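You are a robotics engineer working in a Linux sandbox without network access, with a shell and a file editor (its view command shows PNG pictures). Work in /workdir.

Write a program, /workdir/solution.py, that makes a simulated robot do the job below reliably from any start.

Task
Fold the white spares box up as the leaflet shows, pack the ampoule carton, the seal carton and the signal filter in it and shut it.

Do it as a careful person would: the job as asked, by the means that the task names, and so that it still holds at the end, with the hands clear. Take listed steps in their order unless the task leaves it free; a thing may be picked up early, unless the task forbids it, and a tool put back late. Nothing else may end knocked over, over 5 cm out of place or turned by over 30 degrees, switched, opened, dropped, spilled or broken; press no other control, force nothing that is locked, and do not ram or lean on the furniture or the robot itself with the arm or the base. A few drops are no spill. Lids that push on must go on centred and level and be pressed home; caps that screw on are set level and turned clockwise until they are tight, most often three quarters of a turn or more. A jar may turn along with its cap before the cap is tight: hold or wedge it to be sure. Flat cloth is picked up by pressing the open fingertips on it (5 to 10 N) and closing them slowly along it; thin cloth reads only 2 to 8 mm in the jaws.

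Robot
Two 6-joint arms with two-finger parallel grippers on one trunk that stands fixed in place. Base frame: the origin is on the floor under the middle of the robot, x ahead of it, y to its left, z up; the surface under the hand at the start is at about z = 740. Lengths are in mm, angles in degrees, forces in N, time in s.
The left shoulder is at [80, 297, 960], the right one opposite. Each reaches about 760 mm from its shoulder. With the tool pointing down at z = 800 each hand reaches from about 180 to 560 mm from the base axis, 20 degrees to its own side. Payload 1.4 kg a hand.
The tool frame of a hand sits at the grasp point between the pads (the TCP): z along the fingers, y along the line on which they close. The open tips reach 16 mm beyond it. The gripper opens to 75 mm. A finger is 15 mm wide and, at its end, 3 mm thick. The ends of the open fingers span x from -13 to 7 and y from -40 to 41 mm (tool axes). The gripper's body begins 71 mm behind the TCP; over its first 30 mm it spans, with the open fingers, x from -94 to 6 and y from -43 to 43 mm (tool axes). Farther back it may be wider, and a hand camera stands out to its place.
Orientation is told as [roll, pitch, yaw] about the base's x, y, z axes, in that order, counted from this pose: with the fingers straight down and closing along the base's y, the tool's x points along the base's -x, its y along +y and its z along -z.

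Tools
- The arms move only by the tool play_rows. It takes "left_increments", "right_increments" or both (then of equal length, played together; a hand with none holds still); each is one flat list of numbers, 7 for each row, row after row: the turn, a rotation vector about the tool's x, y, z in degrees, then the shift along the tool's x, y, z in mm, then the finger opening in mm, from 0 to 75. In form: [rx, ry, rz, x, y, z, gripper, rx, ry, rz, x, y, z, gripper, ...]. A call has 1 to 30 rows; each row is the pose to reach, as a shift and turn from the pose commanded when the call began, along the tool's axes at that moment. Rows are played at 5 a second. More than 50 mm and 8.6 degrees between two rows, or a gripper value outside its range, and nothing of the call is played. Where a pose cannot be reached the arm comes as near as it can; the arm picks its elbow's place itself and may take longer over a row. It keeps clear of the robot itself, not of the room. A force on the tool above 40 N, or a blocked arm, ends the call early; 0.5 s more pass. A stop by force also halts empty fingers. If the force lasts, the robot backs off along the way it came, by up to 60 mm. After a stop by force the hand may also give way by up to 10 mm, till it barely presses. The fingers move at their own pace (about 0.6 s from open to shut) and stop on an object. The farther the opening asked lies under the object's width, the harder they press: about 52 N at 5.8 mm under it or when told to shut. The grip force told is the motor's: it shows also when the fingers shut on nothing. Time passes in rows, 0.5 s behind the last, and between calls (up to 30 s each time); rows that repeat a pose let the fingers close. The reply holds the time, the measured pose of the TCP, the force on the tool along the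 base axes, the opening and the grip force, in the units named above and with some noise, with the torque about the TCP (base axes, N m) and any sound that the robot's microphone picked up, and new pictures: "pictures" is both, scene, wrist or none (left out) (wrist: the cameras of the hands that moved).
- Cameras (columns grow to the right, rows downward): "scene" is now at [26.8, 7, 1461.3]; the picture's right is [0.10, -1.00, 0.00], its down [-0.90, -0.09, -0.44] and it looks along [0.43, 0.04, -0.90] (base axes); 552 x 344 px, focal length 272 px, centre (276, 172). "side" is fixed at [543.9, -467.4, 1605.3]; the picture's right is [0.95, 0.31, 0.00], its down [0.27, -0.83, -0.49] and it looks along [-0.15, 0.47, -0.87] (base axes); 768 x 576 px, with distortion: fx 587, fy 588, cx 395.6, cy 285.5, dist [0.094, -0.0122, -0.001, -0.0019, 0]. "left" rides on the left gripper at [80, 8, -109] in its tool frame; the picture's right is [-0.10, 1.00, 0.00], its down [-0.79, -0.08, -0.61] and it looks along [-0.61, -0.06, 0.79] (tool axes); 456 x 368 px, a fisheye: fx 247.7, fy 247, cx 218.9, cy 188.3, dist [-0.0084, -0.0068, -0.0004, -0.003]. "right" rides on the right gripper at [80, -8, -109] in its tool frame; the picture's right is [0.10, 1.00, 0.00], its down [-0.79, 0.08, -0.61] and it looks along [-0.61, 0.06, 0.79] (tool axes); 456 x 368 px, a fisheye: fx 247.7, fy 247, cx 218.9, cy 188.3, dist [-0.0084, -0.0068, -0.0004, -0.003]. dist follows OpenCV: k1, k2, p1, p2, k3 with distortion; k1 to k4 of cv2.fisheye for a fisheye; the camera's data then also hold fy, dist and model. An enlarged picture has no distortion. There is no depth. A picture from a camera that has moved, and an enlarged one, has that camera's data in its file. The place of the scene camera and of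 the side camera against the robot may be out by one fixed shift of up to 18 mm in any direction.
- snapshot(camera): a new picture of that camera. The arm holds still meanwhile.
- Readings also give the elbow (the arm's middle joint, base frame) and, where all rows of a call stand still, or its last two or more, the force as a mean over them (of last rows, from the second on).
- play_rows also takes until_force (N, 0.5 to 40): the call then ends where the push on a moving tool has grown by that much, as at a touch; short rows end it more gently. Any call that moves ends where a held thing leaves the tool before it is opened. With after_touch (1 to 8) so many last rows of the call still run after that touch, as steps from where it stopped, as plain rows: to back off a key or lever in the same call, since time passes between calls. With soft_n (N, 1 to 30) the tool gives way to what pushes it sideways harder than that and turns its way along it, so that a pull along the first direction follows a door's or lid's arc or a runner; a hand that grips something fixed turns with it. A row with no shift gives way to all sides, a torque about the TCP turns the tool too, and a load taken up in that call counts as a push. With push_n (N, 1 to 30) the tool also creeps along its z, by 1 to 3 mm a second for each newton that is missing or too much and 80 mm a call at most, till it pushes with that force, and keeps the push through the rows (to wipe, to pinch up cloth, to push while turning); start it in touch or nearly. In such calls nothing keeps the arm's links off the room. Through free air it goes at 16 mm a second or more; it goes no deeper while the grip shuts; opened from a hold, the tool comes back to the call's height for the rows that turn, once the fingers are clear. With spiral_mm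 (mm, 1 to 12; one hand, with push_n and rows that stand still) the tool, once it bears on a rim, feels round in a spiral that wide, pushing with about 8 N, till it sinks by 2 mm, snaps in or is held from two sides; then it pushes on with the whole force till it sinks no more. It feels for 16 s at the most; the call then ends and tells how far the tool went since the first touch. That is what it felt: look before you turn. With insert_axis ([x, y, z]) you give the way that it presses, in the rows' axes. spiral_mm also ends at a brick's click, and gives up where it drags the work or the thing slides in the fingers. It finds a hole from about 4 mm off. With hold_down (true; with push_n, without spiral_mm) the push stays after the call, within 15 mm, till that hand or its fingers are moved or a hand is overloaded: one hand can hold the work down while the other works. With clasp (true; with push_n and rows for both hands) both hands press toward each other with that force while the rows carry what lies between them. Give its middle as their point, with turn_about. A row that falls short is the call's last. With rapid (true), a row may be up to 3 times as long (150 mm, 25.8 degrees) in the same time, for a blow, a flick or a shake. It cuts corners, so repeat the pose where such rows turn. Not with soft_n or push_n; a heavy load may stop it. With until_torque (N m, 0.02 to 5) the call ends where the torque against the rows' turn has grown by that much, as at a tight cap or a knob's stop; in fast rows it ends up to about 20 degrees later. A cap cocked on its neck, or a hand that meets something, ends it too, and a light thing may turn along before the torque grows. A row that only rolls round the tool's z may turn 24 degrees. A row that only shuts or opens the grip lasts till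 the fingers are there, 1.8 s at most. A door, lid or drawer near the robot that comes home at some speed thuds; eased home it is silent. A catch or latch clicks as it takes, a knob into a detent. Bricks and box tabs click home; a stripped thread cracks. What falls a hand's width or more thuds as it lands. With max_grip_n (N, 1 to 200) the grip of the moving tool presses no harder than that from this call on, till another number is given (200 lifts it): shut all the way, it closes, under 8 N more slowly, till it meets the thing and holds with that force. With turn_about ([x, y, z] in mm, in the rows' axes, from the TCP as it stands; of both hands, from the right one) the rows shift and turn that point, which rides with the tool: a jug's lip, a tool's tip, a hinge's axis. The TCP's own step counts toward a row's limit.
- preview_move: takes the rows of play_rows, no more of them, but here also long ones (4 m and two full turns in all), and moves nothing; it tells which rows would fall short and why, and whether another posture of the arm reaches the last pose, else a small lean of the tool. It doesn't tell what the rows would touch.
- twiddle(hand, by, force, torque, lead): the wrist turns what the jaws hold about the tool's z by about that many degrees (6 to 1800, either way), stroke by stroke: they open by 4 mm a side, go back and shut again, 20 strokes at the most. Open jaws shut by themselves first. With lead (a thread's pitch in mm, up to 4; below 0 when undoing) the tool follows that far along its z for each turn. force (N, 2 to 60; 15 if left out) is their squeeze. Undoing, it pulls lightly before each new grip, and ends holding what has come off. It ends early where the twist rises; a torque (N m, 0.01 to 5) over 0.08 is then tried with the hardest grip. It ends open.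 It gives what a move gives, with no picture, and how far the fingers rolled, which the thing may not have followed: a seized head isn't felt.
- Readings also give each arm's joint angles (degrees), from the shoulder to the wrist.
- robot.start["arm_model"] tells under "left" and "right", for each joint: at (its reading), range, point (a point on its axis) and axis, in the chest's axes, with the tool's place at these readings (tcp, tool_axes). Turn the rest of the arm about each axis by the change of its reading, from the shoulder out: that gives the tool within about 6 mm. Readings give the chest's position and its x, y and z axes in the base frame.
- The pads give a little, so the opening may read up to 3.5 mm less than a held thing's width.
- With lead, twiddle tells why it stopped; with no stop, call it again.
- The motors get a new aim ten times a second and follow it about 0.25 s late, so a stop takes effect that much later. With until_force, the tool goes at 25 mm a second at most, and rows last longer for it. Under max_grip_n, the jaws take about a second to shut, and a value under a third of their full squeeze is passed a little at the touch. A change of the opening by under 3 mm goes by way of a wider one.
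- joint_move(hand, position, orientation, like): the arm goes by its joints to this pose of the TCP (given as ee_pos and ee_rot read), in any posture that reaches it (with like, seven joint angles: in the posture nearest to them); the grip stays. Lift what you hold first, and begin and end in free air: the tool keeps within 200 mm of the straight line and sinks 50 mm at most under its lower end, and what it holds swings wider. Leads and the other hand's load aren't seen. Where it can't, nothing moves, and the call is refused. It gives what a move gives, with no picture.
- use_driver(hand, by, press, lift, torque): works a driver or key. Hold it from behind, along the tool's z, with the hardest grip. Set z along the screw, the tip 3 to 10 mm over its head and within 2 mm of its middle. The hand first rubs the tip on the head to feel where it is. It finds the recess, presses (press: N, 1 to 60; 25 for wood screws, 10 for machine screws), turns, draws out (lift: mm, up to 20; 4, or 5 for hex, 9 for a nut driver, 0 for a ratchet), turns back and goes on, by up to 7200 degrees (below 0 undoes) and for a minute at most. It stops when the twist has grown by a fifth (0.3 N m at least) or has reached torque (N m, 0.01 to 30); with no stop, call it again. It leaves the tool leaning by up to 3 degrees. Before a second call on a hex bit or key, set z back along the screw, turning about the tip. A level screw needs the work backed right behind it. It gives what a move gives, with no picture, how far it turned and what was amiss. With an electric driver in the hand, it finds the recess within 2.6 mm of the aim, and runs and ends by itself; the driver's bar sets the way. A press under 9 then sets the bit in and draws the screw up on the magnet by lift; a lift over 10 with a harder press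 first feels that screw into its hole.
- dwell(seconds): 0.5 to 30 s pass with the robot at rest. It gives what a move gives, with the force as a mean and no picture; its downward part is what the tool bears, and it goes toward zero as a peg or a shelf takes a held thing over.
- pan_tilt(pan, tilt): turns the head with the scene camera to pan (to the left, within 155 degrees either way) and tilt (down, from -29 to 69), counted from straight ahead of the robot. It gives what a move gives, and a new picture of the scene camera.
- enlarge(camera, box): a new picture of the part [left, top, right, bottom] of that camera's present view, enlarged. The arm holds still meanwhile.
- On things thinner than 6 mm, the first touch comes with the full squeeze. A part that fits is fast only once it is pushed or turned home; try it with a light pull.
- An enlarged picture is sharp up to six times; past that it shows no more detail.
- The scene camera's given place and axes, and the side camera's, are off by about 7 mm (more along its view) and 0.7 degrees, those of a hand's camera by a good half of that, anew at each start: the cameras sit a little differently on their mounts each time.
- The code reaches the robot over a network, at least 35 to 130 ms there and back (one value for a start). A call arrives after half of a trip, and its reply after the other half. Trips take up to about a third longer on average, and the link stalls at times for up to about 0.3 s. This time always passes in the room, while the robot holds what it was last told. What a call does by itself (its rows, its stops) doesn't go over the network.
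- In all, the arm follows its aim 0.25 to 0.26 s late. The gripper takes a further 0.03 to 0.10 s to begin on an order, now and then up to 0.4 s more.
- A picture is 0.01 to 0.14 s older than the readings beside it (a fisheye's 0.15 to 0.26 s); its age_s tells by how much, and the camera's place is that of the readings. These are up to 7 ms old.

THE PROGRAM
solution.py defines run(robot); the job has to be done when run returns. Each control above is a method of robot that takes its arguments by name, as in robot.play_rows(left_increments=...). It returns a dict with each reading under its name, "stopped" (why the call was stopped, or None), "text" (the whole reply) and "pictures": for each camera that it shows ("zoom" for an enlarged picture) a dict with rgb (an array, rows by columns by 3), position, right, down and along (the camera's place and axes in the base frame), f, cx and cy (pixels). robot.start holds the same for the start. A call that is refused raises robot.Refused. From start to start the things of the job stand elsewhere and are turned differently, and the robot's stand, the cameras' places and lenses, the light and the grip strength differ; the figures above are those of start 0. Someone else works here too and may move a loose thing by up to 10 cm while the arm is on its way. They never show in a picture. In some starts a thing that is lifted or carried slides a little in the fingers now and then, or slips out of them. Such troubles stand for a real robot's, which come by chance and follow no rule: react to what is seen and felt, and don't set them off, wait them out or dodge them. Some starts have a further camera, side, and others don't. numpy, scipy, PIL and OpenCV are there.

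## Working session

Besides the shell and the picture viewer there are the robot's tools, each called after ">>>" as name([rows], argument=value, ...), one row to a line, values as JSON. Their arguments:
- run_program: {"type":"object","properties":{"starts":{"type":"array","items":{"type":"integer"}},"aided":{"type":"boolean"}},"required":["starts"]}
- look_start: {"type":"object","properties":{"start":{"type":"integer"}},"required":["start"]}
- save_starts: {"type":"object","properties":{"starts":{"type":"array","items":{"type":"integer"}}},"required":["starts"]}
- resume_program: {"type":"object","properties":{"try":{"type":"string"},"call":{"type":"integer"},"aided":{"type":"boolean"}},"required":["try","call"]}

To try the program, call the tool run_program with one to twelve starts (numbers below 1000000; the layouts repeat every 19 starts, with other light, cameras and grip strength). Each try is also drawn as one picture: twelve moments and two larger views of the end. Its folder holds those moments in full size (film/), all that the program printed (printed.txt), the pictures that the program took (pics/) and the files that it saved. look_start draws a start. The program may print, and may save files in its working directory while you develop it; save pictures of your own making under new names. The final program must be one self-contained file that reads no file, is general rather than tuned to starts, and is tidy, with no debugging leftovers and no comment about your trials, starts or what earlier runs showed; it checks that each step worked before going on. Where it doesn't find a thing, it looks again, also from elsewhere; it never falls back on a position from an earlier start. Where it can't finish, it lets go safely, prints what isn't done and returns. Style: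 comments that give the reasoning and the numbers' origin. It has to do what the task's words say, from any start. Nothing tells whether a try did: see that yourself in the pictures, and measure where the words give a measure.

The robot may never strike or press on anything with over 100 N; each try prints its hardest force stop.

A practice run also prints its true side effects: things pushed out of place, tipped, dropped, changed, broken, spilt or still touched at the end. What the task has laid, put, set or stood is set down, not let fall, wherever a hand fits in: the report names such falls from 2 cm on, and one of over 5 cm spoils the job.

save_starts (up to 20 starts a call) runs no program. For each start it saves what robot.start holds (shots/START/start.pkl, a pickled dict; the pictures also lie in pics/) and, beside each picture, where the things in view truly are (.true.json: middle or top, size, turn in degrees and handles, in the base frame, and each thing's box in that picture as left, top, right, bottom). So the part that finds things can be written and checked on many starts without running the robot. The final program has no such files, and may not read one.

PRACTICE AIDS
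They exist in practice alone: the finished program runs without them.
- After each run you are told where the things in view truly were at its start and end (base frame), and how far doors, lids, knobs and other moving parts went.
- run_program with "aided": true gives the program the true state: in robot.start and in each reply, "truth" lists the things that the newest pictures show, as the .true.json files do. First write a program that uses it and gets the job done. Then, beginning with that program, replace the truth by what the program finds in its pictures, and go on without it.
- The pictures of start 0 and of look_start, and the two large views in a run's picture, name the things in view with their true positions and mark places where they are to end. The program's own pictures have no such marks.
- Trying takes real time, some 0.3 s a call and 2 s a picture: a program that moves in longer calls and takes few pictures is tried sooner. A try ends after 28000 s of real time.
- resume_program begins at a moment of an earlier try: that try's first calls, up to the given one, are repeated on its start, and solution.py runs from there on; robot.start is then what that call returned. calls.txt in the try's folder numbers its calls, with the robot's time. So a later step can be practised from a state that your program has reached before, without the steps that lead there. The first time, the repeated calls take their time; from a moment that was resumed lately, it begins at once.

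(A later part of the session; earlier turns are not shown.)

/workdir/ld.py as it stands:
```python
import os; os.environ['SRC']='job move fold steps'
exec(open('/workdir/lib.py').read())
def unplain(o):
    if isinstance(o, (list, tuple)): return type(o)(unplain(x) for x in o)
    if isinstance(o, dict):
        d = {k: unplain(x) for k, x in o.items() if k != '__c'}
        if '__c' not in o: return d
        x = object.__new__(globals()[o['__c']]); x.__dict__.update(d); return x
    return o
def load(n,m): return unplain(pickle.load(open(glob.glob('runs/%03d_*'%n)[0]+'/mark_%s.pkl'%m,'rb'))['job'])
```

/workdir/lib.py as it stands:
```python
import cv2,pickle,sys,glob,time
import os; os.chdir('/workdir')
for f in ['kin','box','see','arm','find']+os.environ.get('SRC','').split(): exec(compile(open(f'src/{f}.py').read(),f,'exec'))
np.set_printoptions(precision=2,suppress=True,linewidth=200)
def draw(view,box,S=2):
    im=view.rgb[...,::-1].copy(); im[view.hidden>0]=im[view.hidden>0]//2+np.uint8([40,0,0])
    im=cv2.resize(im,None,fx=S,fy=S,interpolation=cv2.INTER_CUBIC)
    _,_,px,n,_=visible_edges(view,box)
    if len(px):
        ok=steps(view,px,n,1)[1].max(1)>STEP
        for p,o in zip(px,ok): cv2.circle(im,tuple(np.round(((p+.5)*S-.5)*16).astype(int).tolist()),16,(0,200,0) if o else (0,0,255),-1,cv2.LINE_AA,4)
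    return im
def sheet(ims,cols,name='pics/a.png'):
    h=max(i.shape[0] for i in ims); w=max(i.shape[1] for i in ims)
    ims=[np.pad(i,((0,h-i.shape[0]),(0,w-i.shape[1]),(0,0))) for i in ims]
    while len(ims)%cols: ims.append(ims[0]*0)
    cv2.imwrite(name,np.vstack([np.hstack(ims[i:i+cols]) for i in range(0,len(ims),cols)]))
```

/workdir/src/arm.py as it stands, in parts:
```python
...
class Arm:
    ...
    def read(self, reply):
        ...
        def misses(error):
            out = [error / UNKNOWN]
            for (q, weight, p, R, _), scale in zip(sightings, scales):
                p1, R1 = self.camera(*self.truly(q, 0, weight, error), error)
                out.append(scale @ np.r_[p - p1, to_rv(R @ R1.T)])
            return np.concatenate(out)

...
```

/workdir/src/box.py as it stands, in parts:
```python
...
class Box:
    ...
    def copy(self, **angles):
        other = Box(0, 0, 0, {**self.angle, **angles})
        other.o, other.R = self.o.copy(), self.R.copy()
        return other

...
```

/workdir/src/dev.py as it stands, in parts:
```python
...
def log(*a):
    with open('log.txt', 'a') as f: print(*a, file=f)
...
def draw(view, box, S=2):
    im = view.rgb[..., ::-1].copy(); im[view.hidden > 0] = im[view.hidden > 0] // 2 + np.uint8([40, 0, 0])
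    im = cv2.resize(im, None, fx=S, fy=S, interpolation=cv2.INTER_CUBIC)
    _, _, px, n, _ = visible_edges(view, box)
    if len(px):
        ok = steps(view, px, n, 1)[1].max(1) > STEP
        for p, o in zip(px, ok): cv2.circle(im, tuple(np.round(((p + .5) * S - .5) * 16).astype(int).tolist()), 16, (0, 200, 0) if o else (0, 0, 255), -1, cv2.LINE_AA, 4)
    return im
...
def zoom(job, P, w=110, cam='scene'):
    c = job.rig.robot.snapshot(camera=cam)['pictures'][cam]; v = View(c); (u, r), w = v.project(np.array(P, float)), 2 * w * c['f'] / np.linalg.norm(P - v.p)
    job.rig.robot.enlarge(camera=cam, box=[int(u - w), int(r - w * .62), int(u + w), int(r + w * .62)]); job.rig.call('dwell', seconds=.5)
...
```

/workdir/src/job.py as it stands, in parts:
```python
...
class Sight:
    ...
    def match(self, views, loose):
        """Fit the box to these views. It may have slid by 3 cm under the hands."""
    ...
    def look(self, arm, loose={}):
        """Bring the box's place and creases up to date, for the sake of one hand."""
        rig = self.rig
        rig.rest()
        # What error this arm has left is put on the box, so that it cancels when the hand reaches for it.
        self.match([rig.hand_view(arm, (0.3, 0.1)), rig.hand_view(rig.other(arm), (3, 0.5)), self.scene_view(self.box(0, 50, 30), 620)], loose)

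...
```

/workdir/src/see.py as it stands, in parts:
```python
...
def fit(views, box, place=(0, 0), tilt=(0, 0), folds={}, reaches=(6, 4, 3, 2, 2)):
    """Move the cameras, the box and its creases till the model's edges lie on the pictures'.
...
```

>>> run_program(starts=[28,3,13,19,16,2,15,17], aided=true)

```text
start 28: the program ran to its end; ended at 1515 s after 867 calls; force stops 1, the hardest at 40 N; side effects: none; picture: runs/057_start28/film.png
truly, at the start (base frame, mm): white spares box middle [421.0, -63.0, 741.0], turned -18.0 degrees; ampoule carton middle [474.0, -328.0, 750.0], turned -164.0 degrees; white spares box inside top [422.0, -61.0, 743.0], turned -18.0 degrees; seal carton middle [460.0, -421.0, 750.0], turned 178.0 degrees; signal filter middle [467.0, 362.0, 750.0], turned 145.0 degrees; white spares box left back ear middle [334.0, 75.0, 741.0], turned to 0.0 degrees (shut 90.0, open 0.0); white spares box left side middle [301.0, -25.0, 741.0], turned to 0.0 degrees (shut 90.0, open 0.0); white spares box left lid wing middle [375.0, 171.0, 741.0], turned to 0.0 degrees (shut 90.0, open 0.0); white spares box left front ear middle [269.0, -127.0, 741.0], turned to -0.0 degrees (shut 90.0, open 0.0); white spares box back wall middle [453.0, 38.0, 741.0], turned to -0.0 degrees (shut 90.0, open 0.0); white spares box lid middle [484.0, 133.0, 741.0], turned to 0.0 degrees (shut 90.0, open 0.0); white spares box front wall middle [389.0, -164.0, 741.0], turned to -0.0 degrees (shut 90.0, open 0.0); white spares box wall top middle [381.0, -190.0, 741.0], turned to -0.0 degrees (shut 90.0, open 0.0); white spares box inner wall middle [373.0, -216.0, 741.0], turned to -0.0 degrees (shut 90.0, open 0.0); white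 spares box lid flap middle [513.0, 225.0, 741.0], turned to 0.0 degrees (shut 90.0, open 0.0); white spares box right back ear middle [573.0, -1.0, 741.0], turned to 0.0 degrees (shut 90.0, open 0.0)
truly, at the end (base frame, mm): white spares box middle [390.0, -59.0, 741.0], turned -1.0 degrees; ampoule carton middle [350.0, -92.0, 753.0], turned -176.0 degrees; white spares box inside top [390.0, -57.0, 743.0], turned -1.0 degrees; seal carton middle [441.0, -86.0, 753.0], turned 179.0 degrees; signal filter middle [389.0, -17.0, 753.0], turned 179.0 degrees
truly, parts that move: white spares box left back ear turns from 90 (shut) to 0 (open) degrees: 0 at the start, -28.1 to 158.1 on the way, 89 at the end; white spares box left side turns from 90 (shut) to 0 (open) degrees: 0 at the start, 0 to 148 on the way, 89.2 at the end; white spares box left lid wing turns from 90 (shut) to 0 (open) degrees: 0 at the start, 0 to 168.2 on the way, 93.8 at the end; white spares box left front ear turns from 90 (shut) to 0 (open) degrees: -0 at the start, -27.8 to 158 on the way, 89.6 at the end; white spares box back wall turns from 90 (shut) to 0 (open) degrees: -0 at the start, -2.7 to 91.3 on the way, 53.4 at the end; white spares box lid turns from 90 (shut) to 0 (open) degrees: 0 at the start, -0.2 to 92.8 on the way, 57.6 at the end; white spares box front wall turns from 90 (shut) to 0 (open) degrees: -0 at the start, -6.1 to 90.6 on the way, 89.5 at the end; white spares box wall top turns from 90 (shut) to 0 (open) degrees: -0 at the start, -0.1 to 97.8 on the way, 80 at the end

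start 3: the program ran to its end; ended at 972 s after 576 calls; force stops 2, the hardest at 40 N; side effects: none; picture: runs/057_start3/film.png
truly, at the start (base frame, mm): white spares box middle [276.0, 56.0, 741.0], turned 0.0 degrees; ampoule carton middle [282.0, -290.0, 750.0], turned 163.0 degrees; white spares box inside top [276.0, 58.0, 743.0], turned 0.0 degrees; seal carton middle [265.0, -193.0, 750.0], turned -138.0 degrees; signal filter middle [325.0, 508.0, 750.0], turned 18.0 degrees; white spares box inner wall middle [275.0, -104.0, 741.0], turned to -0.0 degrees (shut 90.0, open 0.0); white spares box wall top middle [275.0, -77.0, 741.0], turned to -0.0 degrees (shut 90.0, open 0.0); white spares box front wall middle [275.0, -50.0, 741.0], turned to -0.0 degrees (shut 90.0, open 0.0); white spares box right front ear middle [401.0, -52.0, 741.0], turned to -0.0 degrees (shut 90.0, open 0.0); white spares box right side middle [402.0, 56.0, 741.0], turned to 0.0 degrees (shut 90.0, open 0.0); white spares box left front ear middle [150.0, -51.0, 741.0], turned to -0.0 degrees (shut 90.0, open 0.0); white spares box back wall middle [276.0, 162.0, 741.0], turned to -0.0 degrees (shut 90.0, open 0.0); white spares box lid middle [277.0, 262.0, 741.0], turned to 0.0 degrees (shut 90.0, open 0.0); white spares box right back ear middle [402.0, 161.0, 741.0], turned to 0.0 degrees (shut 90.0, open 0.0); white spares box left side middle [150.0, 57.0, 741.0], turned to 0.0 degrees (shut 90.0, open 0.0); white spares box left back ear middle [151.0, 162.0, 741.0], turned to 0.0 degrees (shut 90.0, open 0.0)
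truly, at the end (base frame, mm): white spares box middle [363.0, -67.0, 742.0], turned 9.0 degrees; ampoule carton middle [452.0, -371.0, 750.0], turned 180.0 degrees; white spares box inside top [363.0, -65.0, 743.0], turned 9.0 degrees; seal carton middle [353.0, -372.0, 750.0], turned 92.0 degrees; signal filter middle [325.0, 508.0, 750.0], turned 18.0 degrees
truly, parts that move: white spares box inner wall turns from 90 (shut) to 0 (open) degrees: -0 at the start, -0 to 0.8 on the way, 0.2 at the end; white spares box wall top turns from 90 (shut) to 0 (open) degrees: -0 at the start, -0.1 to 0.2 on the way, -0 at the end; white spares box front wall turns from 90 (shut) to 0 (open) degrees: -0 at the start, -1.4 to 0.7 on the way, -0.2 at the end; white spares box right front ear turns from 90 (shut) to 0 (open) degrees: -0 at the start, -21.7 to 157.2 on the way, 89.1 at the end; white spares box right side turns from 90 (shut) to 0 (open) degrees: 0 at the start, 0 to 145.6 on the way, 87 at the end; white spares box left front ear turns from 90 (shut) to 0 (open) degrees: -0 at the start, -25.9 to 157.2 on the way, 88.6 at the end; white spares box back wall turns from 90 (shut) to 0 (open) degrees: -0 at the start, -1.6 to 0.4 on the way, 0.1 at the end; white spares box lid turns from 90 (shut) to 0 (open) degrees: 0 at the start, -0.3 to 1.3 on the way, 0 at the end
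FAILED turn_ears_in Trouble('it did not come out right')

start 13: the program ran to its end; ended at 1555 s after 943 calls; force stops 3, the hardest at 40 N; side effects: none; picture: runs/057_start13/film.png
truly, at the start (base frame, mm): white spares box middle [441.0, 20.0, 741.0], turned 15.0 degrees; ampoule carton middle [335.0, -294.0, 750.0], turned -99.0 degrees; white spares box inside top [441.0, 22.0, 743.0], turned 15.0 degrees; seal carton middle [606.0, -199.0, 750.0], turned -99.0 degrees; signal filter middle [473.0, 407.0, 750.0], turned 112.0 degrees; white spares box left back ear middle [293.0, 89.0, 741.0], turned to 0.0 degrees (shut 90.0, open 0.0); white spares box left lid wing middle [276.0, 192.0, 741.0], turned to 0.0 degrees (shut 90.0, open 0.0); white spares box left front ear middle [348.0, -116.0, 741.0], turned to -0.0 degrees (shut 90.0, open 0.0); white spares box back wall middle [414.0, 122.0, 741.0], turned to -0.0 degrees (shut 90.0, open 0.0); white spares box lid middle [388.0, 219.0, 741.0], turned to 0.0 degrees (shut 90.0, open 0.0); white spares box left side middle [320.0, -12.0, 741.0], turned to 0.0 degrees (shut 90.0, open 0.0); white spares box lid flap middle [363.0, 312.0, 741.0], turned to 0.0 degrees (shut 90.0, open 0.0); white spares box wall top middle [476.0, -108.0, 741.0], turned to -0.0 degrees (shut 90.0, open 0.0); white spares box front wall middle [469.0, -82.0, 741.0], turned to -0.0 degrees (shut 90.0, open 0.0); white spares box inner wall middle [483.0, -134.0, 741.0], turned to -0.0 degrees (shut 90.0, open 0.0); white spares box right lid wing middle [499.0, 252.0, 741.0], turned to 0.0 degrees (shut 90.0, open 0.0)
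truly, at the end (base frame, mm): white spares box middle [377.0, -66.0, 741.0], turned -1.0 degrees; ampoule carton middle [334.0, -90.0, 753.0], turned 0.0 degrees; white spares box inside top [377.0, -64.0, 743.0], turned -1.0 degrees; seal carton middle [427.0, -91.0, 753.0], turned -1.0 degrees; signal filter middle [378.0, -28.0, 753.0], turned 179.0 degrees
truly, parts that move: white spares box left back ear turns from 90 (shut) to 0 (open) degrees: 0 at the start, -27.2 to 157.9 on the way, 89.5 at the end; white spares box left lid wing turns from 90 (shut) to 0 (open) degrees: 0 at the start, 0 to 167.6 on the way, 92.7 at the end; white spares box left front ear turns from 90 (shut) to 0 (open) degrees: -0 at the start, -26.8 to 159 on the way, 89.6 at the end; white spares box back wall turns from 90 (shut) to 0 (open) degrees: -0 at the start, -1.5 to 91.1 on the way, 87.5 at the end; white spares box lid turns from 90 (shut) to 0 (open) degrees: 0 at the start, -0.5 to 94.5 on the way, 94.5 at the end; white spares box left side turns from 90 (shut) to 0 (open) degrees: 0 at the start, 0 to 147.4 on the way, 89.6 at the end; white spares box lid flap turns from 90 (shut) to 0 (open) degrees: 0 at the start, 0 to 125.3 on the way, 85.2 at the end; white spares box wall top turns from 90 (shut) to 0 (open) degrees: -0 at the start, -0.2 to 97.8 on the way, 81.4 at the end

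start 19: the program ran to its end; ended at 1326 s after 787 calls; force stops 4, the hardest at 40 N; side effects: none; picture: runs/057_start19/film.png
truly, at the start (base frame, mm): white spares box middle [404.0, 127.0, 741.0], turned -171.0 degrees; ampoule carton middle [305.0, -240.0, 750.0], turned 169.0 degrees; white spares box inside top [404.0, 125.0, 743.0], turned -171.0 degrees; seal carton middle [448.0, -326.0, 750.0], turned 103.0 degrees; signal filter middle [331.0, 407.0, 750.0], turned -118.0 degrees; white spares box right lid wing middle [320.0, -97.0, 741.0], turned to 0.0 degrees (shut 90.0, open 0.0); white spares box right side middle [279.0, 108.0, 741.0], turned to 0.0 degrees (shut 90.0, open 0.0); white spares box right front ear middle [264.0, 215.0, 741.0], turned to -0.0 degrees (shut 90.0, open 0.0); white spares box right back ear middle [295.0, 4.0, 741.0], turned to 0.0 degrees (shut 90.0, open 0.0); white spares box front wall middle [388.0, 232.0, 741.0], turned to -0.0 degrees (shut 90.0, open 0.0); white spares box wall top middle [384.0, 259.0, 741.0], turned to -0.0 degrees (shut 90.0, open 0.0); white spares box inner wall middle [380.0, 285.0, 741.0], turned to 0.0 degrees (shut 90.0, open 0.0); white spares box lid middle [434.0, -77.0, 741.0], turned to 0.0 degrees (shut 90.0, open 0.0); white spares box back wall middle [419.0, 22.0, 741.0], turned to -0.0 degrees (shut 90.0, open 0.0); white spares box lid flap middle [448.0, -172.0, 741.0], turned to 0.0 degrees (shut 90.0, open 0.0); white spares box left side middle [528.0, 146.0, 741.0], turned to 0.0 degrees (shut 90.0, open 0.0)
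truly, at the end (base frame, mm): white spares box middle [363.0, 68.0, 741.0], turned -176.0 degrees; ampoule carton middle [319.0, 36.0, 753.0], turned -175.0 degrees; white spares box inside top [363.0, 67.0, 743.0], turned -176.0 degrees; seal carton middle [405.0, 45.0, 753.0], turned -176.0 degrees; signal filter middle [358.0, 101.0, 753.0], turned -176.0 degrees
truly, parts that move: white spares box right lid wing turns from 90 (shut) to 0 (open) degrees: 0 at the start, 0 to 168.7 on the way, 89 at the end; white spares box right side turns from 90 (shut) to 0 (open) degrees: 0 at the start, 0 to 148.2 on the way, 89.5 at the end; white spares box right front ear turns from 90 (shut) to 0 (open) degrees: -0 at the start, -27.9 to 157.8 on the way, 89.6 at the end; white spares box right back ear turns from 90 (shut) to 0 (open) degrees: 0 at the start, -28.4 to 158.4 on the way, 89.5 at the end; white spares box front wall turns from 90 (shut) to 0 (open) degrees: -0 at the start, -4.6 to 90.6 on the way, 89.5 at the end; white spares box wall top turns from 90 (shut) to 0 (open) degrees: -0 at the start, -0.3 to 95.3 on the way, 79.9 at the end; white spares box inner wall turns from 90 (shut) to 0 (open) degrees: 0 at the start, 0 to 110 on the way, 99.1 at the end; white spares box lid turns from 90 (shut) to 0 (open) degrees: 0 at the start, -0.2 to 94 on the way, 94 at the end

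start 16: the program ran to its end; ended at 1575 s after 914 calls; force stops 2, the hardest at 40 N; side effects: none; picture: runs/057_start16/film.png
truly, at the start (base frame, mm): white spares box middle [379.0, -60.0, 741.0], turned -2.0 degrees; ampoule carton middle [331.0, -437.0, 750.0], turned -107.0 degrees; white spares box inside top [379.0, -58.0, 743.0], turned -2.0 degrees; seal carton middle [614.0, -366.0, 750.0], turned -179.0 degrees; signal filter middle [469.0, 313.0, 750.0], turned 12.0 degrees; white spares box inner wall middle [374.0, -219.0, 741.0], turned to -0.0 degrees (shut 90.0, open 0.0); white spares box wall top middle [374.0, -193.0, 741.0], turned to -0.0 degrees (shut 90.0, open 0.0); white spares box lid flap middle [389.0, 243.0, 741.0], turned to 0.0 degrees (shut 90.0, open 0.0); white spares box left front ear middle [250.0, -163.0, 741.0], turned to -0.0 degrees (shut 90.0, open 0.0); white spares box front wall middle [375.0, -165.0, 741.0], turned to -0.0 degrees (shut 90.0, open 0.0); white spares box left side middle [253.0, -55.0, 741.0], turned to 0.0 degrees (shut 90.0, open 0.0); white spares box right front ear middle [501.0, -171.0, 741.0], turned to -0.0 degrees (shut 90.0, open 0.0); white spares box lid middle [386.0, 147.0, 741.0], turned to 0.0 degrees (shut 90.0, open 0.0); white spares box left lid wing middle [271.0, 154.0, 741.0], turned to 0.0 degrees (shut 90.0, open 0.0); white spares box right side middle [505.0, -64.0, 741.0], turned to 0.0 degrees (shut 90.0, open 0.0); white spares box right lid wing middle [502.0, 146.0, 741.0], turned to 0.0 degrees (shut 90.0, open 0.0)
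truly, at the end (base frame, mm): white spares box middle [358.0, -39.0, 741.0], turned -3.0 degrees; ampoule carton middle [314.0, -59.0, 753.0], turned -4.0 degrees; white spares box inside top [358.0, -37.0, 743.0], turned -3.0 degrees; seal carton middle [400.0, -64.0, 753.0], turned 178.0 degrees; signal filter middle [359.0, 1.0, 753.0], turned -3.0 degrees
truly, parts that move: white spares box inner wall turns from 90 (shut) to 0 (open) degrees: -0 at the start, -0 to 114.6 on the way, 98.8 at the end; white spares box wall top turns from 90 (shut) to 0 (open) degrees: -0 at the start, -0.3 to 97.6 on the way, 80.5 at the end; white spares box lid flap turns from 90 (shut) to 0 (open) degrees: 0 at the start, 0 to 118.8 on the way, 85.2 at the end; white spares box left front ear turns from 90 (shut) to 0 (open) degrees: -0 at the start, -28.2 to 157 on the way, 89.6 at the end; white spares box front wall turns from 90 (shut) to 0 (open) degrees: -0 at the start, -6.3 to 90.6 on the way, 89.5 at the end; white spares box left side turns from 90 (shut) to 0 (open) degrees: 0 at the start, 0 to 148.3 on the way, 89.5 at the end; white spares box right front ear turns from 90 (shut) to 0 (open) degrees: -0 at the start, -14.4 to 157.7 on the way, 89.6 at the end; white spares box lid turns from 90 (shut) to 0 (open) degrees: 0 at the start, -0.3 to 94.3 on the way, 94.2 at the end

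start 2: the program ran to its end; ended at 1711 s after 1008 calls; force stops 0; side effects: none; picture: runs/057_start2/film.png
truly, at the start (base frame, mm): white spares box middle [283.0, 9.0, 741.0], turned -16.0 degrees; ampoule carton middle [266.0, -285.0, 750.0], turned -22.0 degrees; white spares box inside top [284.0, 11.0, 743.0], turned -16.0 degrees; seal carton middle [488.0, -267.0, 750.0], turned 60.0 degrees; signal filter middle [237.0, 529.0, 750.0], turned -36.0 degrees; white spares box front wall middle [254.0, -92.0, 741.0], turned to -0.0 degrees (shut 90.0, open 0.0); white spares box lid middle [340.0, 208.0, 741.0], turned to 0.0 degrees (shut 90.0, open 0.0); white spares box wall top middle [247.0, -119.0, 741.0], turned to -0.0 degrees (shut 90.0, open 0.0); white spares box back wall middle [312.0, 111.0, 741.0], turned to -0.0 degrees (shut 90.0, open 0.0); white spares box right front ear middle [374.0, -128.0, 741.0], turned to -0.0 degrees (shut 90.0, open 0.0); white spares box inner wall middle [239.0, -144.0, 741.0], turned to -0.0 degrees (shut 90.0, open 0.0); white spares box right lid wing middle [451.0, 179.0, 741.0], turned to 0.0 degrees (shut 90.0, open 0.0); white spares box right back ear middle [433.0, 76.0, 741.0], turned to 0.0 degrees (shut 90.0, open 0.0); white spares box right side middle [404.0, -25.0, 741.0], turned to 0.0 degrees (shut 90.0, open 0.0); white spares box lid flap middle [366.0, 300.0, 741.0], turned to 0.0 degrees (shut 90.0, open 0.0); white spares box left lid wing middle [229.0, 242.0, 741.0], turned to 0.0 degrees (shut 90.0, open 0.0)
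truly, at the end (base frame, mm): white spares box middle [361.0, -71.0, 741.0], turned -1.0 degrees; ampoule carton middle [315.0, -95.0, 753.0], turned -1.0 degrees; white spares box inside top [361.0, -69.0, 743.0], turned -1.0 degrees; seal carton middle [409.0, -94.0, 753.0], turned -1.0 degrees; signal filter middle [363.0, -28.0, 753.0], turned -1.0 degrees
truly, parts that move: white spares box front wall turns from 90 (shut) to 0 (open) degrees: -0 at the start, -0.5 to 90.6 on the way, 89.4 at the end; white spares box lid turns from 90 (shut) to 0 (open) degrees: 0 at the start, -0.3 to 94.6 on the way, 94.6 at the end; white spares box wall top turns from 90 (shut) to 0 (open) degrees: -0 at the start, -0.2 to 98.3 on the way, 79.8 at the end; white spares box back wall turns from 90 (shut) to 0 (open) degrees: -0 at the start, -1.2 to 91.5 on the way, 87.6 at the end; white spares box right front ear turns from 90 (shut) to 0 (open) degrees: -0 at the start, -32.3 to 157.2 on the way, 89.6 at the end; white spares box inner wall turns from 90 (shut) to 0 (open) degrees: -0 at the start, -0 to 109.7 on the way, 99.2 at the end; white spares box right lid wing turns from 90 (shut) to 0 (open) degrees: 0 at the start, 0 to 168.3 on the way, 93.2 at the end; white spares box right back ear turns from 90 (shut) to 0 (open) degrees: 0 at the start, -32.9 to 157.5 on the way, 90.2 at the end

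start 15: the program ran to its end; ended at 1130 s after 705 calls; force stops 1, the hardest at 40 N; side effects: none; picture: runs/057_start15/film.png
truly, at the start (base frame, mm): white spares box middle [334.0, -111.0, 741.0], turned 21.0 degrees; ampoule carton middle [431.0, -394.0, 750.0], turned 133.0 degrees; white spares box inside top [334.0, -109.0, 743.0], turned 21.0 degrees; seal carton middle [548.0, -324.0, 750.0], turned -176.0 degrees; signal filter middle [471.0, 377.0, 750.0], turned 148.0 degrees; white spares box back wall middle [296.0, -12.0, 741.0], turned to -0.0 degrees (shut 90.0, open 0.0); white spares box wall top middle [383.0, -235.0, 741.0], turned to -0.0 degrees (shut 90.0, open 0.0); white spares box front wall middle [373.0, -209.0, 741.0], turned to -0.0 degrees (shut 90.0, open 0.0); white spares box inner wall middle [392.0, -260.0, 741.0], turned to -0.0 degrees (shut 90.0, open 0.0); white spares box lid middle [259.0, 82.0, 741.0], turned to -0.0 degrees (shut 90.0, open 0.0); white spares box left front ear middle [256.0, -256.0, 741.0], turned to -0.0 degrees (shut 90.0, open 0.0); white spares box left back ear middle [179.0, -58.0, 741.0], turned to 0.0 degrees (shut 90.0, open 0.0); white spares box left lid wing middle [151.0, 42.0, 741.0], turned to 0.0 degrees (shut 90.0, open 0.0); white spares box right back ear middle [413.0, 33.0, 741.0], turned to 0.0 degrees (shut 90.0, open 0.0); white spares box right lid wing middle [366.0, 126.0, 741.0], turned to 0.0 degrees (shut 90.0, open 0.0); white spares box left side middle [217.0, -156.0, 741.0], turned to 0.0 degrees (shut 90.0, open 0.0)
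truly, at the end (base frame, mm): white spares box middle [391.0, -105.0, 741.0], turned -2.0 degrees; ampoule carton middle [431.0, -394.0, 750.0], turned 133.0 degrees; white spares box inside top [391.0, -103.0, 743.0], turned -2.0 degrees; seal carton middle [357.0, -440.0, 750.0], turned -179.0 degrees; signal filter middle [471.0, 377.0, 750.0], turned 148.0 degrees
truly, parts that move: white spares box back wall turns from 90 (shut) to 0 (open) degrees: -0 at the start, -1.3 to 47.1 on the way, 14 at the end; white spares box wall top turns from 90 (shut) to 0 (open) degrees: -0 at the start, -0.1 to 97.7 on the way, 78.5 at the end; white spares box front wall turns from 90 (shut) to 0 (open) degrees: -0 at the start, -6 to 90.6 on the way, 89.5 at the end; white spares box inner wall turns from 90 (shut) to 0 (open) degrees: -0 at the start, -0 to 112.2 on the way, 100.5 at the end; white spares box lid turns from 90 (shut) to 0 (open) degrees: -0 at the start, -0.3 to 10 on the way, 3.9 at the end; white spares box left front ear turns from 90 (shut) to 0 (open) degrees: -0 at the start, -27.3 to 157.1 on the way, 89.6 at the end; white spares box left back ear turns from 90 (shut) to 0 (open) degrees: 0 at the start, -27.8 to 159 on the way, 90.5 at the end; white spares box left lid wing turns from 90 (shut) to 0 (open) degrees: 0 at the start, 0 to 167.3 on the way, 92.9 at the end
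FAILED raise_back Trouble('the box is not where it was thought to be')

start 17: the program ran to its end; ended at 1308 s after 842 calls; force stops 0; side effects: none; picture: runs/057_start17/film.png
truly, at the start (base frame, mm): white spares box middle [435.0, 1.0, 741.0], turned 29.0 degrees; ampoule carton middle [316.0, -247.0, 750.0], turned 4.0 degrees; white spares box inside top [434.0, 2.0, 743.0], turned 29.0 degrees; seal carton middle [496.0, -255.0, 750.0], turned 134.0 degrees; signal filter middle [554.0, 396.0, 750.0], turned -78.0 degrees; white spares box back wall middle [384.0, 93.0, 741.0], turned to -0.0 degrees (shut 90.0, open 0.0); white spares box lid middle [336.0, 181.0, 741.0], turned to 0.0 degrees (shut 90.0, open 0.0); white spares box left back ear middle [274.0, 32.0, 741.0], turned to 0.0 degrees (shut 90.0, open 0.0); white spares box left lid wing middle [233.0, 128.0, 741.0], turned to 0.0 degrees (shut 90.0, open 0.0); white spares box left front ear middle [377.0, -154.0, 741.0], turned to -0.0 degrees (shut 90.0, open 0.0); white spares box left side middle [325.0, -60.0, 741.0], turned to 0.0 degrees (shut 90.0, open 0.0); white spares box lid flap middle [289.0, 265.0, 741.0], turned to 0.0 degrees (shut 90.0, open 0.0); white spares box right lid wing middle [435.0, 240.0, 741.0], turned to 0.0 degrees (shut 90.0, open 0.0); white spares box right back ear middle [494.0, 153.0, 741.0], turned to 0.0 degrees (shut 90.0, open 0.0); white spares box right side middle [545.0, 61.0, 741.0], turned to 0.0 degrees (shut 90.0, open 0.0); white spares box front wall middle [486.0, -92.0, 741.0], turned to -0.0 degrees (shut 90.0, open 0.0)
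truly, at the end (base frame, mm): white spares box middle [365.0, -84.0, 741.0], turned -1.0 degrees; ampoule carton middle [323.0, -107.0, 753.0], turned -1.0 degrees; white spares box inside top [365.0, -82.0, 743.0], turned -1.0 degrees; seal carton middle [417.0, -108.0, 753.0], turned 179.0 degrees; signal filter middle [554.0, 396.0, 750.0], turned -78.0 degrees
truly, parts that move: white spares box back wall turns from 90 (shut) to 0 (open) degrees: -0 at the start, -1.1 to 90.7 on the way, 44.1 at the end; white spares box lid turns from 90 (shut) to 0 (open) degrees: 0 at the start, -0.3 to 9.3 on the way, 7.5 at the end; white spares box left back ear turns from 90 (shut) to 0 (open) degrees: 0 at the start, -23.8 to 158 on the way, 94.3 at the end; white spares box left lid wing turns from 90 (shut) to 0 (open) degrees: 0 at the start, 0 to 168.9 on the way, 94.2 at the end; white spares box left front ear turns from 90 (shut) to 0 (open) degrees: -0 at the start, -23.5 to 157.3 on the way, 89.6 at the end; white spares box left side turns from 90 (shut) to 0 (open) degrees: 0 at the start, 0 to 146.3 on the way, 89.7 at the end; white spares box lid flap turns from 90 (shut) to 0 (open) degrees: 0 at the start, 0 to 108.6 on the way, 57.1 at the end; white spares box right lid wing turns from 90 (shut) to 0 (open) degrees: 0 at the start, 0 to 169.3 on the way, 93.7 at the end
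FAILED pack Trouble('the signal filter could not be moved')
```

```bash
cd /workdir; ./sm 57 | cut -c1-420; python3 - <<'E'
import cv2,glob,os,numpy as np
ims=[]
for s in (13,19,16,2,28,17):
    f=sorted(glob.glob('runs/057_start%d/pics/*zoom.png'%s),key=lambda f:int(os.path.basename(f).split('_')[0]))[-1]
    ims.append(cv2.resize(cv2.imread(f),(390,258),interpolation=cv2.INTER_AREA))
cv2.imwrite('pics/a.png',np.vstack([np.hstack(ims[:3]),np.hstack(ims[3:])]))
E
```

```text
2: prepare@0#0 raise_sid@160#119 t t t t t t t t turn_ears@865#530 roll_fron@1129#653 crease_li@1176#688 raise_bac@1459#884 pack@1509#905 shut@1592#960 end@1674#1000 END t1699 fe-=-68 fe+=90 fw=89 top=80 iw=99 fl=85 | 361 -71 741 y-1 t0
3: prepare@0#0 raise_sid@156#114 [left hand stopped on way] t turn_ears@649#424 END t959 fe-=89 | 363 -67 742 y9 t0
13: prepare@0#0 raise_sid@182#121 [left hand stopped on way] [left hand stopped on way] turn_ears@551#324 roll_fron@690#386 crease_li@742#424 t t t t t t raise_bac@1244#768 pack@1291#788 [signal filter not where] [signal filter not where] [signal filter not where] [signal filter not where] [signal filter not where] [signal filter not where] shut@1436#898 end@1517#935 END t1543 fe-=90 fe+=90 fw=90 top=81 iw=98 fl=85 |
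15: prepare@0#0 raise_sid@152#113 t t t t t turn_ears@513#345 roll_fron@668#420 crease_li@718#457 raise_bac@975#627 [left hand stopped on way] [box not where thought to be] [box not where thought to be] [box not where thought to be] END t1113 fe-=90 fe+=90 fw=90 top=78 iw=100 w-=93 fl=58 | 391 -105 741 y-2 t0
16: prepare@0#0 raise_sid@140#103 t turn_ears@403#263 roll_fron@550#337 crease_li@603#374 raise_bac@1096#685 pack@1164#719 [seal carton not where put] shut@1266#785 end@1537#906 END t1563 fe-=90 fw=90 top=80 iw=99 | 358 -39 741 y-3 t0
17: prepare@0#0 raise_sid@152#114 t turn_ears@478#313 roll_fron@623#388 crease_li@673#425 raise_bac@1042#670 pack@1149#720 [seal carton not where put] [signal filter not where] [signal filter not where] [signal filter not where] [signal filter not where] [signal filter not where] [signal filter not where] [signal filter not where] [signal filter not where] END t1295 fe-=90 fe+=90 fw=90 top=81 iw=98 fl=57 | 365 -84 74
19: prepare@0#0 raise_sid@160#114 t turn_ears@493#322 roll_fron@670#401 crease_li@718#437 raise_bac@1053#653 pack@1120#687 shut@1202#737 end@1284#778 END t1309 fe-=90 fe+=90 fw=90 top=80 iw=99 fl=86 | 363 68 741 y-176 t0
28: prepare@0#0 [ampoule carton not where put] raise_sid@142#111 turn_ears@659#386 roll_fron@794#448 crease_li@847#486 raise_bac@1167#695 pack@1212#715 shut@1291#765 end@1478#859 END t1503 fe-=90 fw=90 top=80 iw=99 | 390 -59 741 y-1 t0
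```

View /workdir/pics/a.png

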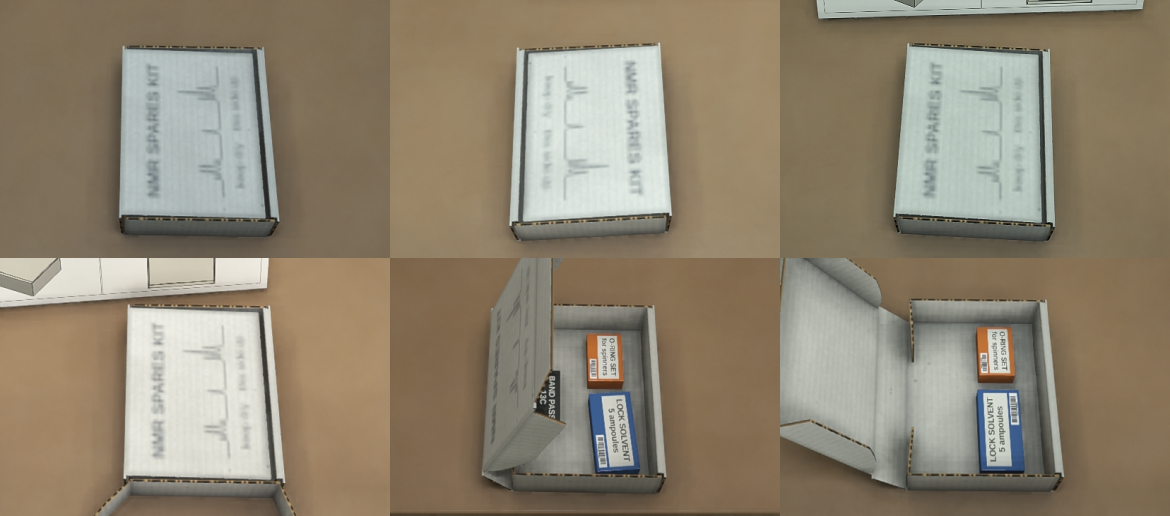

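```bash
cd /workdir; W=175 ./l4 57 2 turn_ears_in roll_front | grep -v resync | sed -n 2,14p; echo; W=175 ./l4 57 3 turn_ears_in | grep -v resync | sed -n 2,22p | grep -v "^move_box\|^arrange" | cut -c1-175 | sed -n 7,15p
```

```text
arrange () fine False fits 6 target [335 -70.] 0 score 13
move_box left ['side-', 20, 1] room 7
 look52 [ 390 -102 0] y11 s-=95 s+=89 TRUE s-=96 s+=88 fe-=-44 be-=-45 be+=-13 | 381 -98 y12
 look53 [340 -72 0 ] y0 s-=95 s+=88 TRUE s-=89 s+=88 fe-=-44 be-=-45 be+=-13 | 332 -67 y0
 look54 [341 -69 0] y0 s-=89 fe-=91 s+=88 TRUE fe-=-44 be-=-45 be+=-13 | 332 -67 y0
 look55 [344 -70 0] y0 s-=88 fe-=92 s+=88 fe+=-3 TRUE s+=88 fe+=-3 be-=-45 be+=-13 | 332 -67 y0
front ear+ r t916 [ 86 -37 36] F [2 2 3] g 2 52 s+=89 fe+=157 be-=-44 be+=-13 | 332 -67 y0
 look56 [343 -70 0] y0 s-=89 fe-=92 s+=89 fe+=89 TRUE s+=89 fe+=88 be-=-44 be+=-13 | 332 -67 y0
 look57 [341 -70 -0] y0 s-=89 fe-=92 be-=45? s+=89 fe+=91 TRUE s-=89 s+=89 fe-=-44 fe+=88 be-=-44 | 332 -67 y0
back ear- l t954 [-83 35 34] F [ 1 -3 -0] g 0 40 s-=89 s+=89 fe-=-44 fe+=88 be-=-44 | 332 -67 y0
 look58 [341 -71 0] y0 s-=89 fe-=92 be-=1 s+=90 fe+=90 TRUE s-=89 fe-=-44 fe+=88 be-=-44 be+=-13 | 332 -67 y0
 look59 [343 -70 -0] y0 s-=88 fe-=92 be-=1 s+=89 fe+=92 be+=-13 TRUE s+=89 fe-=-44 fe+=88 be+=-13 | 332 -67 y0
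back ear+ l t984 [82 37 35] F [-5 1 1 ] g 1 52 s-=89 s+=90 fe-=-44 fe+=88 be+=158 | 332 -67 y0

front ear+ r t716 [ 78 -35 34] F [-6 0 1] g 2 56 s+=89 fe+=157 be-=-11 be+=-7 bw=-1 lid=1 | 364 -68 y9
 look42 [372 -71 0] y8 s-=87 fe-=90 s+=87 fe+=91 TRUE s+=87 fe+=89 be-=-11 be+=-7 | 364 -68 y9
 look43 [371 -70 -0] y8 s-=87 fe-=90 be-=45? s+=88 fe+=92 TRUE s-=88 s+=87 fe-=89 fe+=89 be-=-11 | 364 -68 y9
back ear- l t752 [-83 40 32] F [ 0 0 -0] g 0 43 s-=88 s+=87 fe-=89 fe+=89 be-=-11 | 364 -68 y9
 look44 [373 -70 -0 ] y8 s-=87 fe-=91 be-=-9 s+=89 fe+=90 TRUE s-=88 fe-=89 fe+=89 be-=-11 be+=-7 | 364 -68 y9
 look45 [372 -69 -0] y8 s-=88 fe-=91 be-=-9 s+=87 fe+=92 be+=-7 TRUE s+=87 fe-=89 fe+=89 be+=-7 | 364 -68 y9
back ear+ l t782 [83 35 32] F [-0 -1 0] g 2 56 s-=88 s+=89 fe-=89 fe+=89 be+=158 fw=-1 | 364 -68 y9
 look46 [373 -68 0] y8 s-=87 fe-=91 be-=-10 s+=87 fe+=92 be+=89 TRUE s+=87 fe-=89 fe+=89 be-=-11 be+=89 | 364 -68 y9
 look47 [370 -70 -0] y8 s-=87 fe-=90 be-=45? s+=89 fe+=91 be+=89 TRUE s-=88 s+=87 fe-=89 fe+=89 be-=-11 | 364 -68 y9
```

```bash
cd /workdir; X='s-|s\+|fe-|fe\+|be-|be\+' W=150 ./l4 57 28 shut end | grep -v resync | sed -n 2,45p | grep -v "^ clamp " | tail -22
```

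```text
 look69 [399 -67 0] y0 bw=43 lid=22 fl=57 w-=93 w+=97 TRUE bw=44 lid=20 | 387 -74 y0
clamped l t1321 [ 0 19 32] F [0 0 0] g 74 0 bw=91 lid=69 w+=94 fl=58 | 386 -67 y0
 look70 [399 -63 1] y-0 bw=90 lid=71 fl=58 w-=94 w+=97 TRUE bw=91 lid=69 w+=94 fl=58 | 386 -67 y0
tuck r t1330 [ -4 -65 66] F [ 0 -11 -1] g 41 1 bw=91 lid=70 w-=94 fl=111 | 384 -69 y-1
tuck r t1332 [ -4 -64 66] F [ -3 -11 5] g 41 0 bw=91 lid=70 w-=94 fl=114 | 384 -68 744 y-1 t2
tuck r t1335 [ -2 -64 56] F [ 0 -11 3] g 41 0 bw=91 lid=76 w-=94 fl=120 | 385 -68 743 y0 t1
off r t1338 [ -1 -60 107] F [-2 -0 -0] g 0 46 bw=89 lid=83 w-=94 w+=94 fl=94 | 385 -68 y-1
pressed r t1344 [ 4 -42 68] F [-2 -3 19] g 0 45 bw=87 lid=86 w+=94 fl=91 | 385 -68 y-1
 look71 [399 -62 0] y-0 bw=92 lid=85 fl=88 w-=94 w+=97 TRUE lid=86 w-=102 w+=94 fl=91 | 385 -68 y-1
 look72 [399 -62 1] y-0 bw=88 lid=88 fl=68 w-=94 w+=97 TRUE lid=86 w-=102 w+=94 fl=91 | 385 -68 y-1
clamped l t1423 [-1 25 24] F [ 0 0 -1] g 74 0 bw=86 lid=80 w-=94 fl=68 | 385 -62 y-1
 look73 [399 -56 1 ] y-0 bw=90 lid=79 fl=69 w-=94 w+=97 TRUE bw=86 lid=80 w-=94 fl=68 | 385 -62 y-1
tuck r t1432 [ -4 -74 52 ] F [ 0 -17 -3] g 41 0 bw=91 lid=74 w-=94 fl=70 | 386 -54 744 y0 t1
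tuck r t1433 [ -4 -72 48] F [ -3 -12 1] g 41 0 bw=91 lid=74 w-=94 fl=71 | 388 -52 y0
tuck r t1437 [ -2 -72 47] F [ 1 -15 -4] g 41 0 bw=91 lid=73 w-=94 fl=72 | 389 -51 y-1
off r t1440 [ 1 -60 107] F [ 5 0 -1] g 0 45 bw=90 lid=84 w-=94 w+=94 fl=54 | 390 -59 y-1
pressed r t1446 [ -1 -61 52] F [-3 -6 12] g 0 45 bw=88 lid=92 w-=94 fl=-23 | 390 -58 y-1
 look74 [405 -59 -0] y-1 bw=98? lid=95? fl=88 w-=94 w+=97 TRUE lid=58 w-=94 w+=94 | 390 -59 y-1
MARK end 859 1478
```

```bash
cd /workdir
cat > rg.py <<'E'
# offline regression of match(): python3 rg.py RUN [START[:look,look..]] [all]
exec(open('/workdir/ld.py').read())
keep=lambda *a:None
LAST={}
def seen(b,v,e): LAST.update(b=b,v=v,e=e)
def looks(d):
    fs={}
    for f in glob.glob(d+'/pics/*.png'): fs.setdefault(int(os.path.basename(f).split('_')[0]),[]).append(f)
    with open(d+'/views.pkl','rb') as f:
        while True:
            try: k,n,vs,b,loose,tr,tb=pickle.load(f)
            except EOFError: return
            yield k,[fs[n-len(vs)+1+i][0] for i in range(len(vs))],vs,b,loose,tr,tb
def build(files,vs,b):
    views=[]
    for f,m in zip(files,vs):
        v=object.__new__(View); v.__dict__.update(m); v.rgb=cv2.imread(f)[...,::-1].copy(); v.hidden=cv2.imdecode(m['hidden'],0)
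        blue=v.rgb[...,2].astype(np.float32); v.level=np.log(blue+0.1*np.percentile(blue,90)+1).astype(np.float32); views.append(v)
    box=object.__new__(Box); box.__dict__.update(b); return views,box.copy()
def one(run,st,look):
    for k,files,vs,b,loose,tr,tb in looks('runs/%03d_start%d'%(run,st)):
        if k==look: return (*build(files,vs,b),loose,tr)
if __name__=='__main__':
    run=int(sys.argv[1]); sel=sys.argv[2] if len(sys.argv)>2 else '*'; sel,_,only=sel.partition(':'); kind=os.environ.get('K','')
    bad=n=0
    for d in sorted(glob.glob('runs/%03d_start%s'%(run,sel))):
        for k,files,vs,b,loose,tr,tb in looks(d):
            if only and str(k) not in only.split(',') or not only and not any(kind in x and x in tr for x in loose): continue
            views,box=build(files,vs,b); j=object.__new__(Sight); j.box=box; msg=''
            if os.environ.get('LOOSE'): loose={x:eval(os.environ['LOOSE']) for x in loose}
            try: j.match(views,loose)
            except Trouble: msg='TROUBLE'
            r=LAST['b']; n+=1; miss=max([abs(r.angle[x]-tr[x]) for x in loose if x in tr]+[0])
            if miss>6 or msg or only: bad+=1; print(d[14:],k,len(views),' '.join('%s %.0f>%.0f(%.1f) true %s'%(x,box.angle[x],r.angle[x],LAST['e'][x],round(tr[x]) if x in tr else '?') for x in loose),msg,flush=True)
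    print(bad,'of',n)
E
time K=ear python3 rg.py 57 | tail -20; K=back python3 rg.py 57 | grep -v ear
```

```text
Traceback (most recent call last):
  File "/workdir/rg.py", line 27, in <module>
    for k,files,vs,b,loose,tr,tb in looks(d):
                                    ~~~~~^^^
  File "/workdir/rg.py", line 13, in looks
    yield k,[fs[n-len(vs)+1+i][0] for i in range(len(vs))],vs,b,loose,tr,tb
             ~~^^^^^^^^^^^^^^^
KeyError: 47

real	0m0.566s
user	0m0.606s
sys	0m0.073s
Traceback (most recent call last):
  File "/workdir/rg.py", line 27, in <module>
    for k,files,vs,b,loose,tr,tb in looks(d):
                                    ~~~~~^^^
  File "/workdir/rg.py", line 13, in looks
    yield k,[fs[n-len(vs)+1+i][0] for i in range(len(vs))],vs,b,loose,tr,tb
             ~~^^^^^^^^^^^^^^^
KeyError: 47
```

```bash
cd /workdir; ls runs/057_start13/pics | grep png | sort -n | sed -n '13,16p;60,66p' | tr '\n' ' '; ls runs/057_start13/pics | grep -c png; grep -c "snapshot\|enlarge\|pan_tilt" runs/057_start13/calls.txt; sed -n 44,48p runs/057_start13/calls.txt
```

```text
035_left.png 038_left.png 042_left.png 046_left.png 207_right.png 208_zoom.png 217_left.png 218_right.png 219_zoom.png 228_left.png 229_right.png 318
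314
44 67.3 s snapshot
45 71.3 s play_rows
46 71.4 s snapshot
47 71.7 s enlarge
48 76.2 s play_rows
```

```bash
cd /workdir; python3 - <<'E'
s=open('rg.py').read()
s=s.replace("""    fs={}
    for f in glob.glob(d+'/pics/*.png'): fs.setdefault(int(os.path.basename(f).split('_')[0]),[]).append(f)
""","""    fl=[f for f in sorted(glob.glob(d+'/pics/*.png'),key=lambda f:int(os.path.basename(f).split('_')[0])) if '/000_' not in f]
    cs=[int(l.split()[0]) for l in open(d+'/calls.txt') if l.split()[-1] in ('snapshot','enlarge','pan_tilt')]
    assert len(fl)==len(cs),(len(fl),len(cs)); fs={c:[f] for c,f in zip(cs,fl)}
""").replace("yield k,[fs[n-len(vs)+1+i][0] for i in range(len(vs))]","yield k,[fs[c][0] for c in cs if c<=n][-len(vs):]")
open('rg.py','w').write(s)
E
ls runs/057_start13/pics | grep png | sort -n | sed -n '17,20p' | tr '\n' ' '; grep "snapshot\|enlarge\|pan_tilt" runs/057_start13/calls.txt | sed -n '11,16p' | tr '\n' ' '; time K=ear python3 rg.py 57 | tail -20
```

```text
050_left.png 053_left.png 056_scene.png 057_zoom.png 35 54.0 s snapshot 38 58.3 s snapshot 41 62.5 s snapshot 44 67.3 s snapshot 46 71.4 s snapshot 47 71.7 s enlarge 15 28 3 front ear- 0>2(0.7) true -11 
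16 21 3 front ear- 0>3(0.6) true -11 
19 29 3 back ear+ 0>30(6.0) true -12 
19 30 3 back ear+ 30>84(6.0) true -10 
2 54 3 front ear- 0>91(0.7) true -44 
2 57 3 back ear- 0>45(6.0) true -44 
2 58 3 back ear- 45>1(0.7) true -44 
2 60 3 back ear+ -13>-35(3.7) true 91 
2 61 3 back ear- 1>42(6.0) true -44 
2 62 3 back ear- 42>1(0.7) true -44 
2 64 3 back ear- 1>42(6.0) true -44 
2 65 3 back ear- 42>1(0.7) true -44 
2 66 3 back ear- 1>45(6.0) true -44 
2 67 3 back ear- 45>99(5.9) true -44 
3 43 3 back ear- 0>45(6.0) true -11 
3 47 3 back ear- -10>45(6.0) true -11 
3 49 3 back ear- -9>48(6.0) true -11 
3 51 3 back ear- -9>42(5.9) true -11 
3 53 3 back ear- -10>42(6.0) true -11 
19 of 80
real	1m33.857s
user	1m46.934s
sys	0m3.195s
```

```bash
cd /workdir; cat > t.py <<'E'
__name__='x'; exec(open('rg.py').read())
rows=[]
for st,k,ang in ((3,43,{'back ear-':-11}),(2,54,{'front ear-':-44}),(28,74,{'back':53,'lid':58,'flap':20})):
    views,box,loose,tr=one(57,st,k); b=box.copy(**ang); fit(views,b,place=(4,1.5))
    ims=[draw(v,b) for v in views]; rows.append(np.hstack([cv2.resize(i,(i.shape[1]*270//i.shape[0],270),interpolation=cv2.INTER_AREA) for i in ims]))
sheet(rows,1)
E
python3 t.py; K=lid python3 rg.py 57
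```

```text
16 72 3 back 90>86(1.8) true ? lid 73>86(6.0) true 94 
16 73 3 back 86>94(1.0) true ? lid 86>86(1.0) true 94 
16 74 3 lid 68>87(1.1) true 94 
16 75 3 back 91>81(0.8) true ? lid 87>103(0.8) true 94 
28 74 3 back 90>98(2.7) true ? lid 79>95(3.1) true 58 
5 of 31
```

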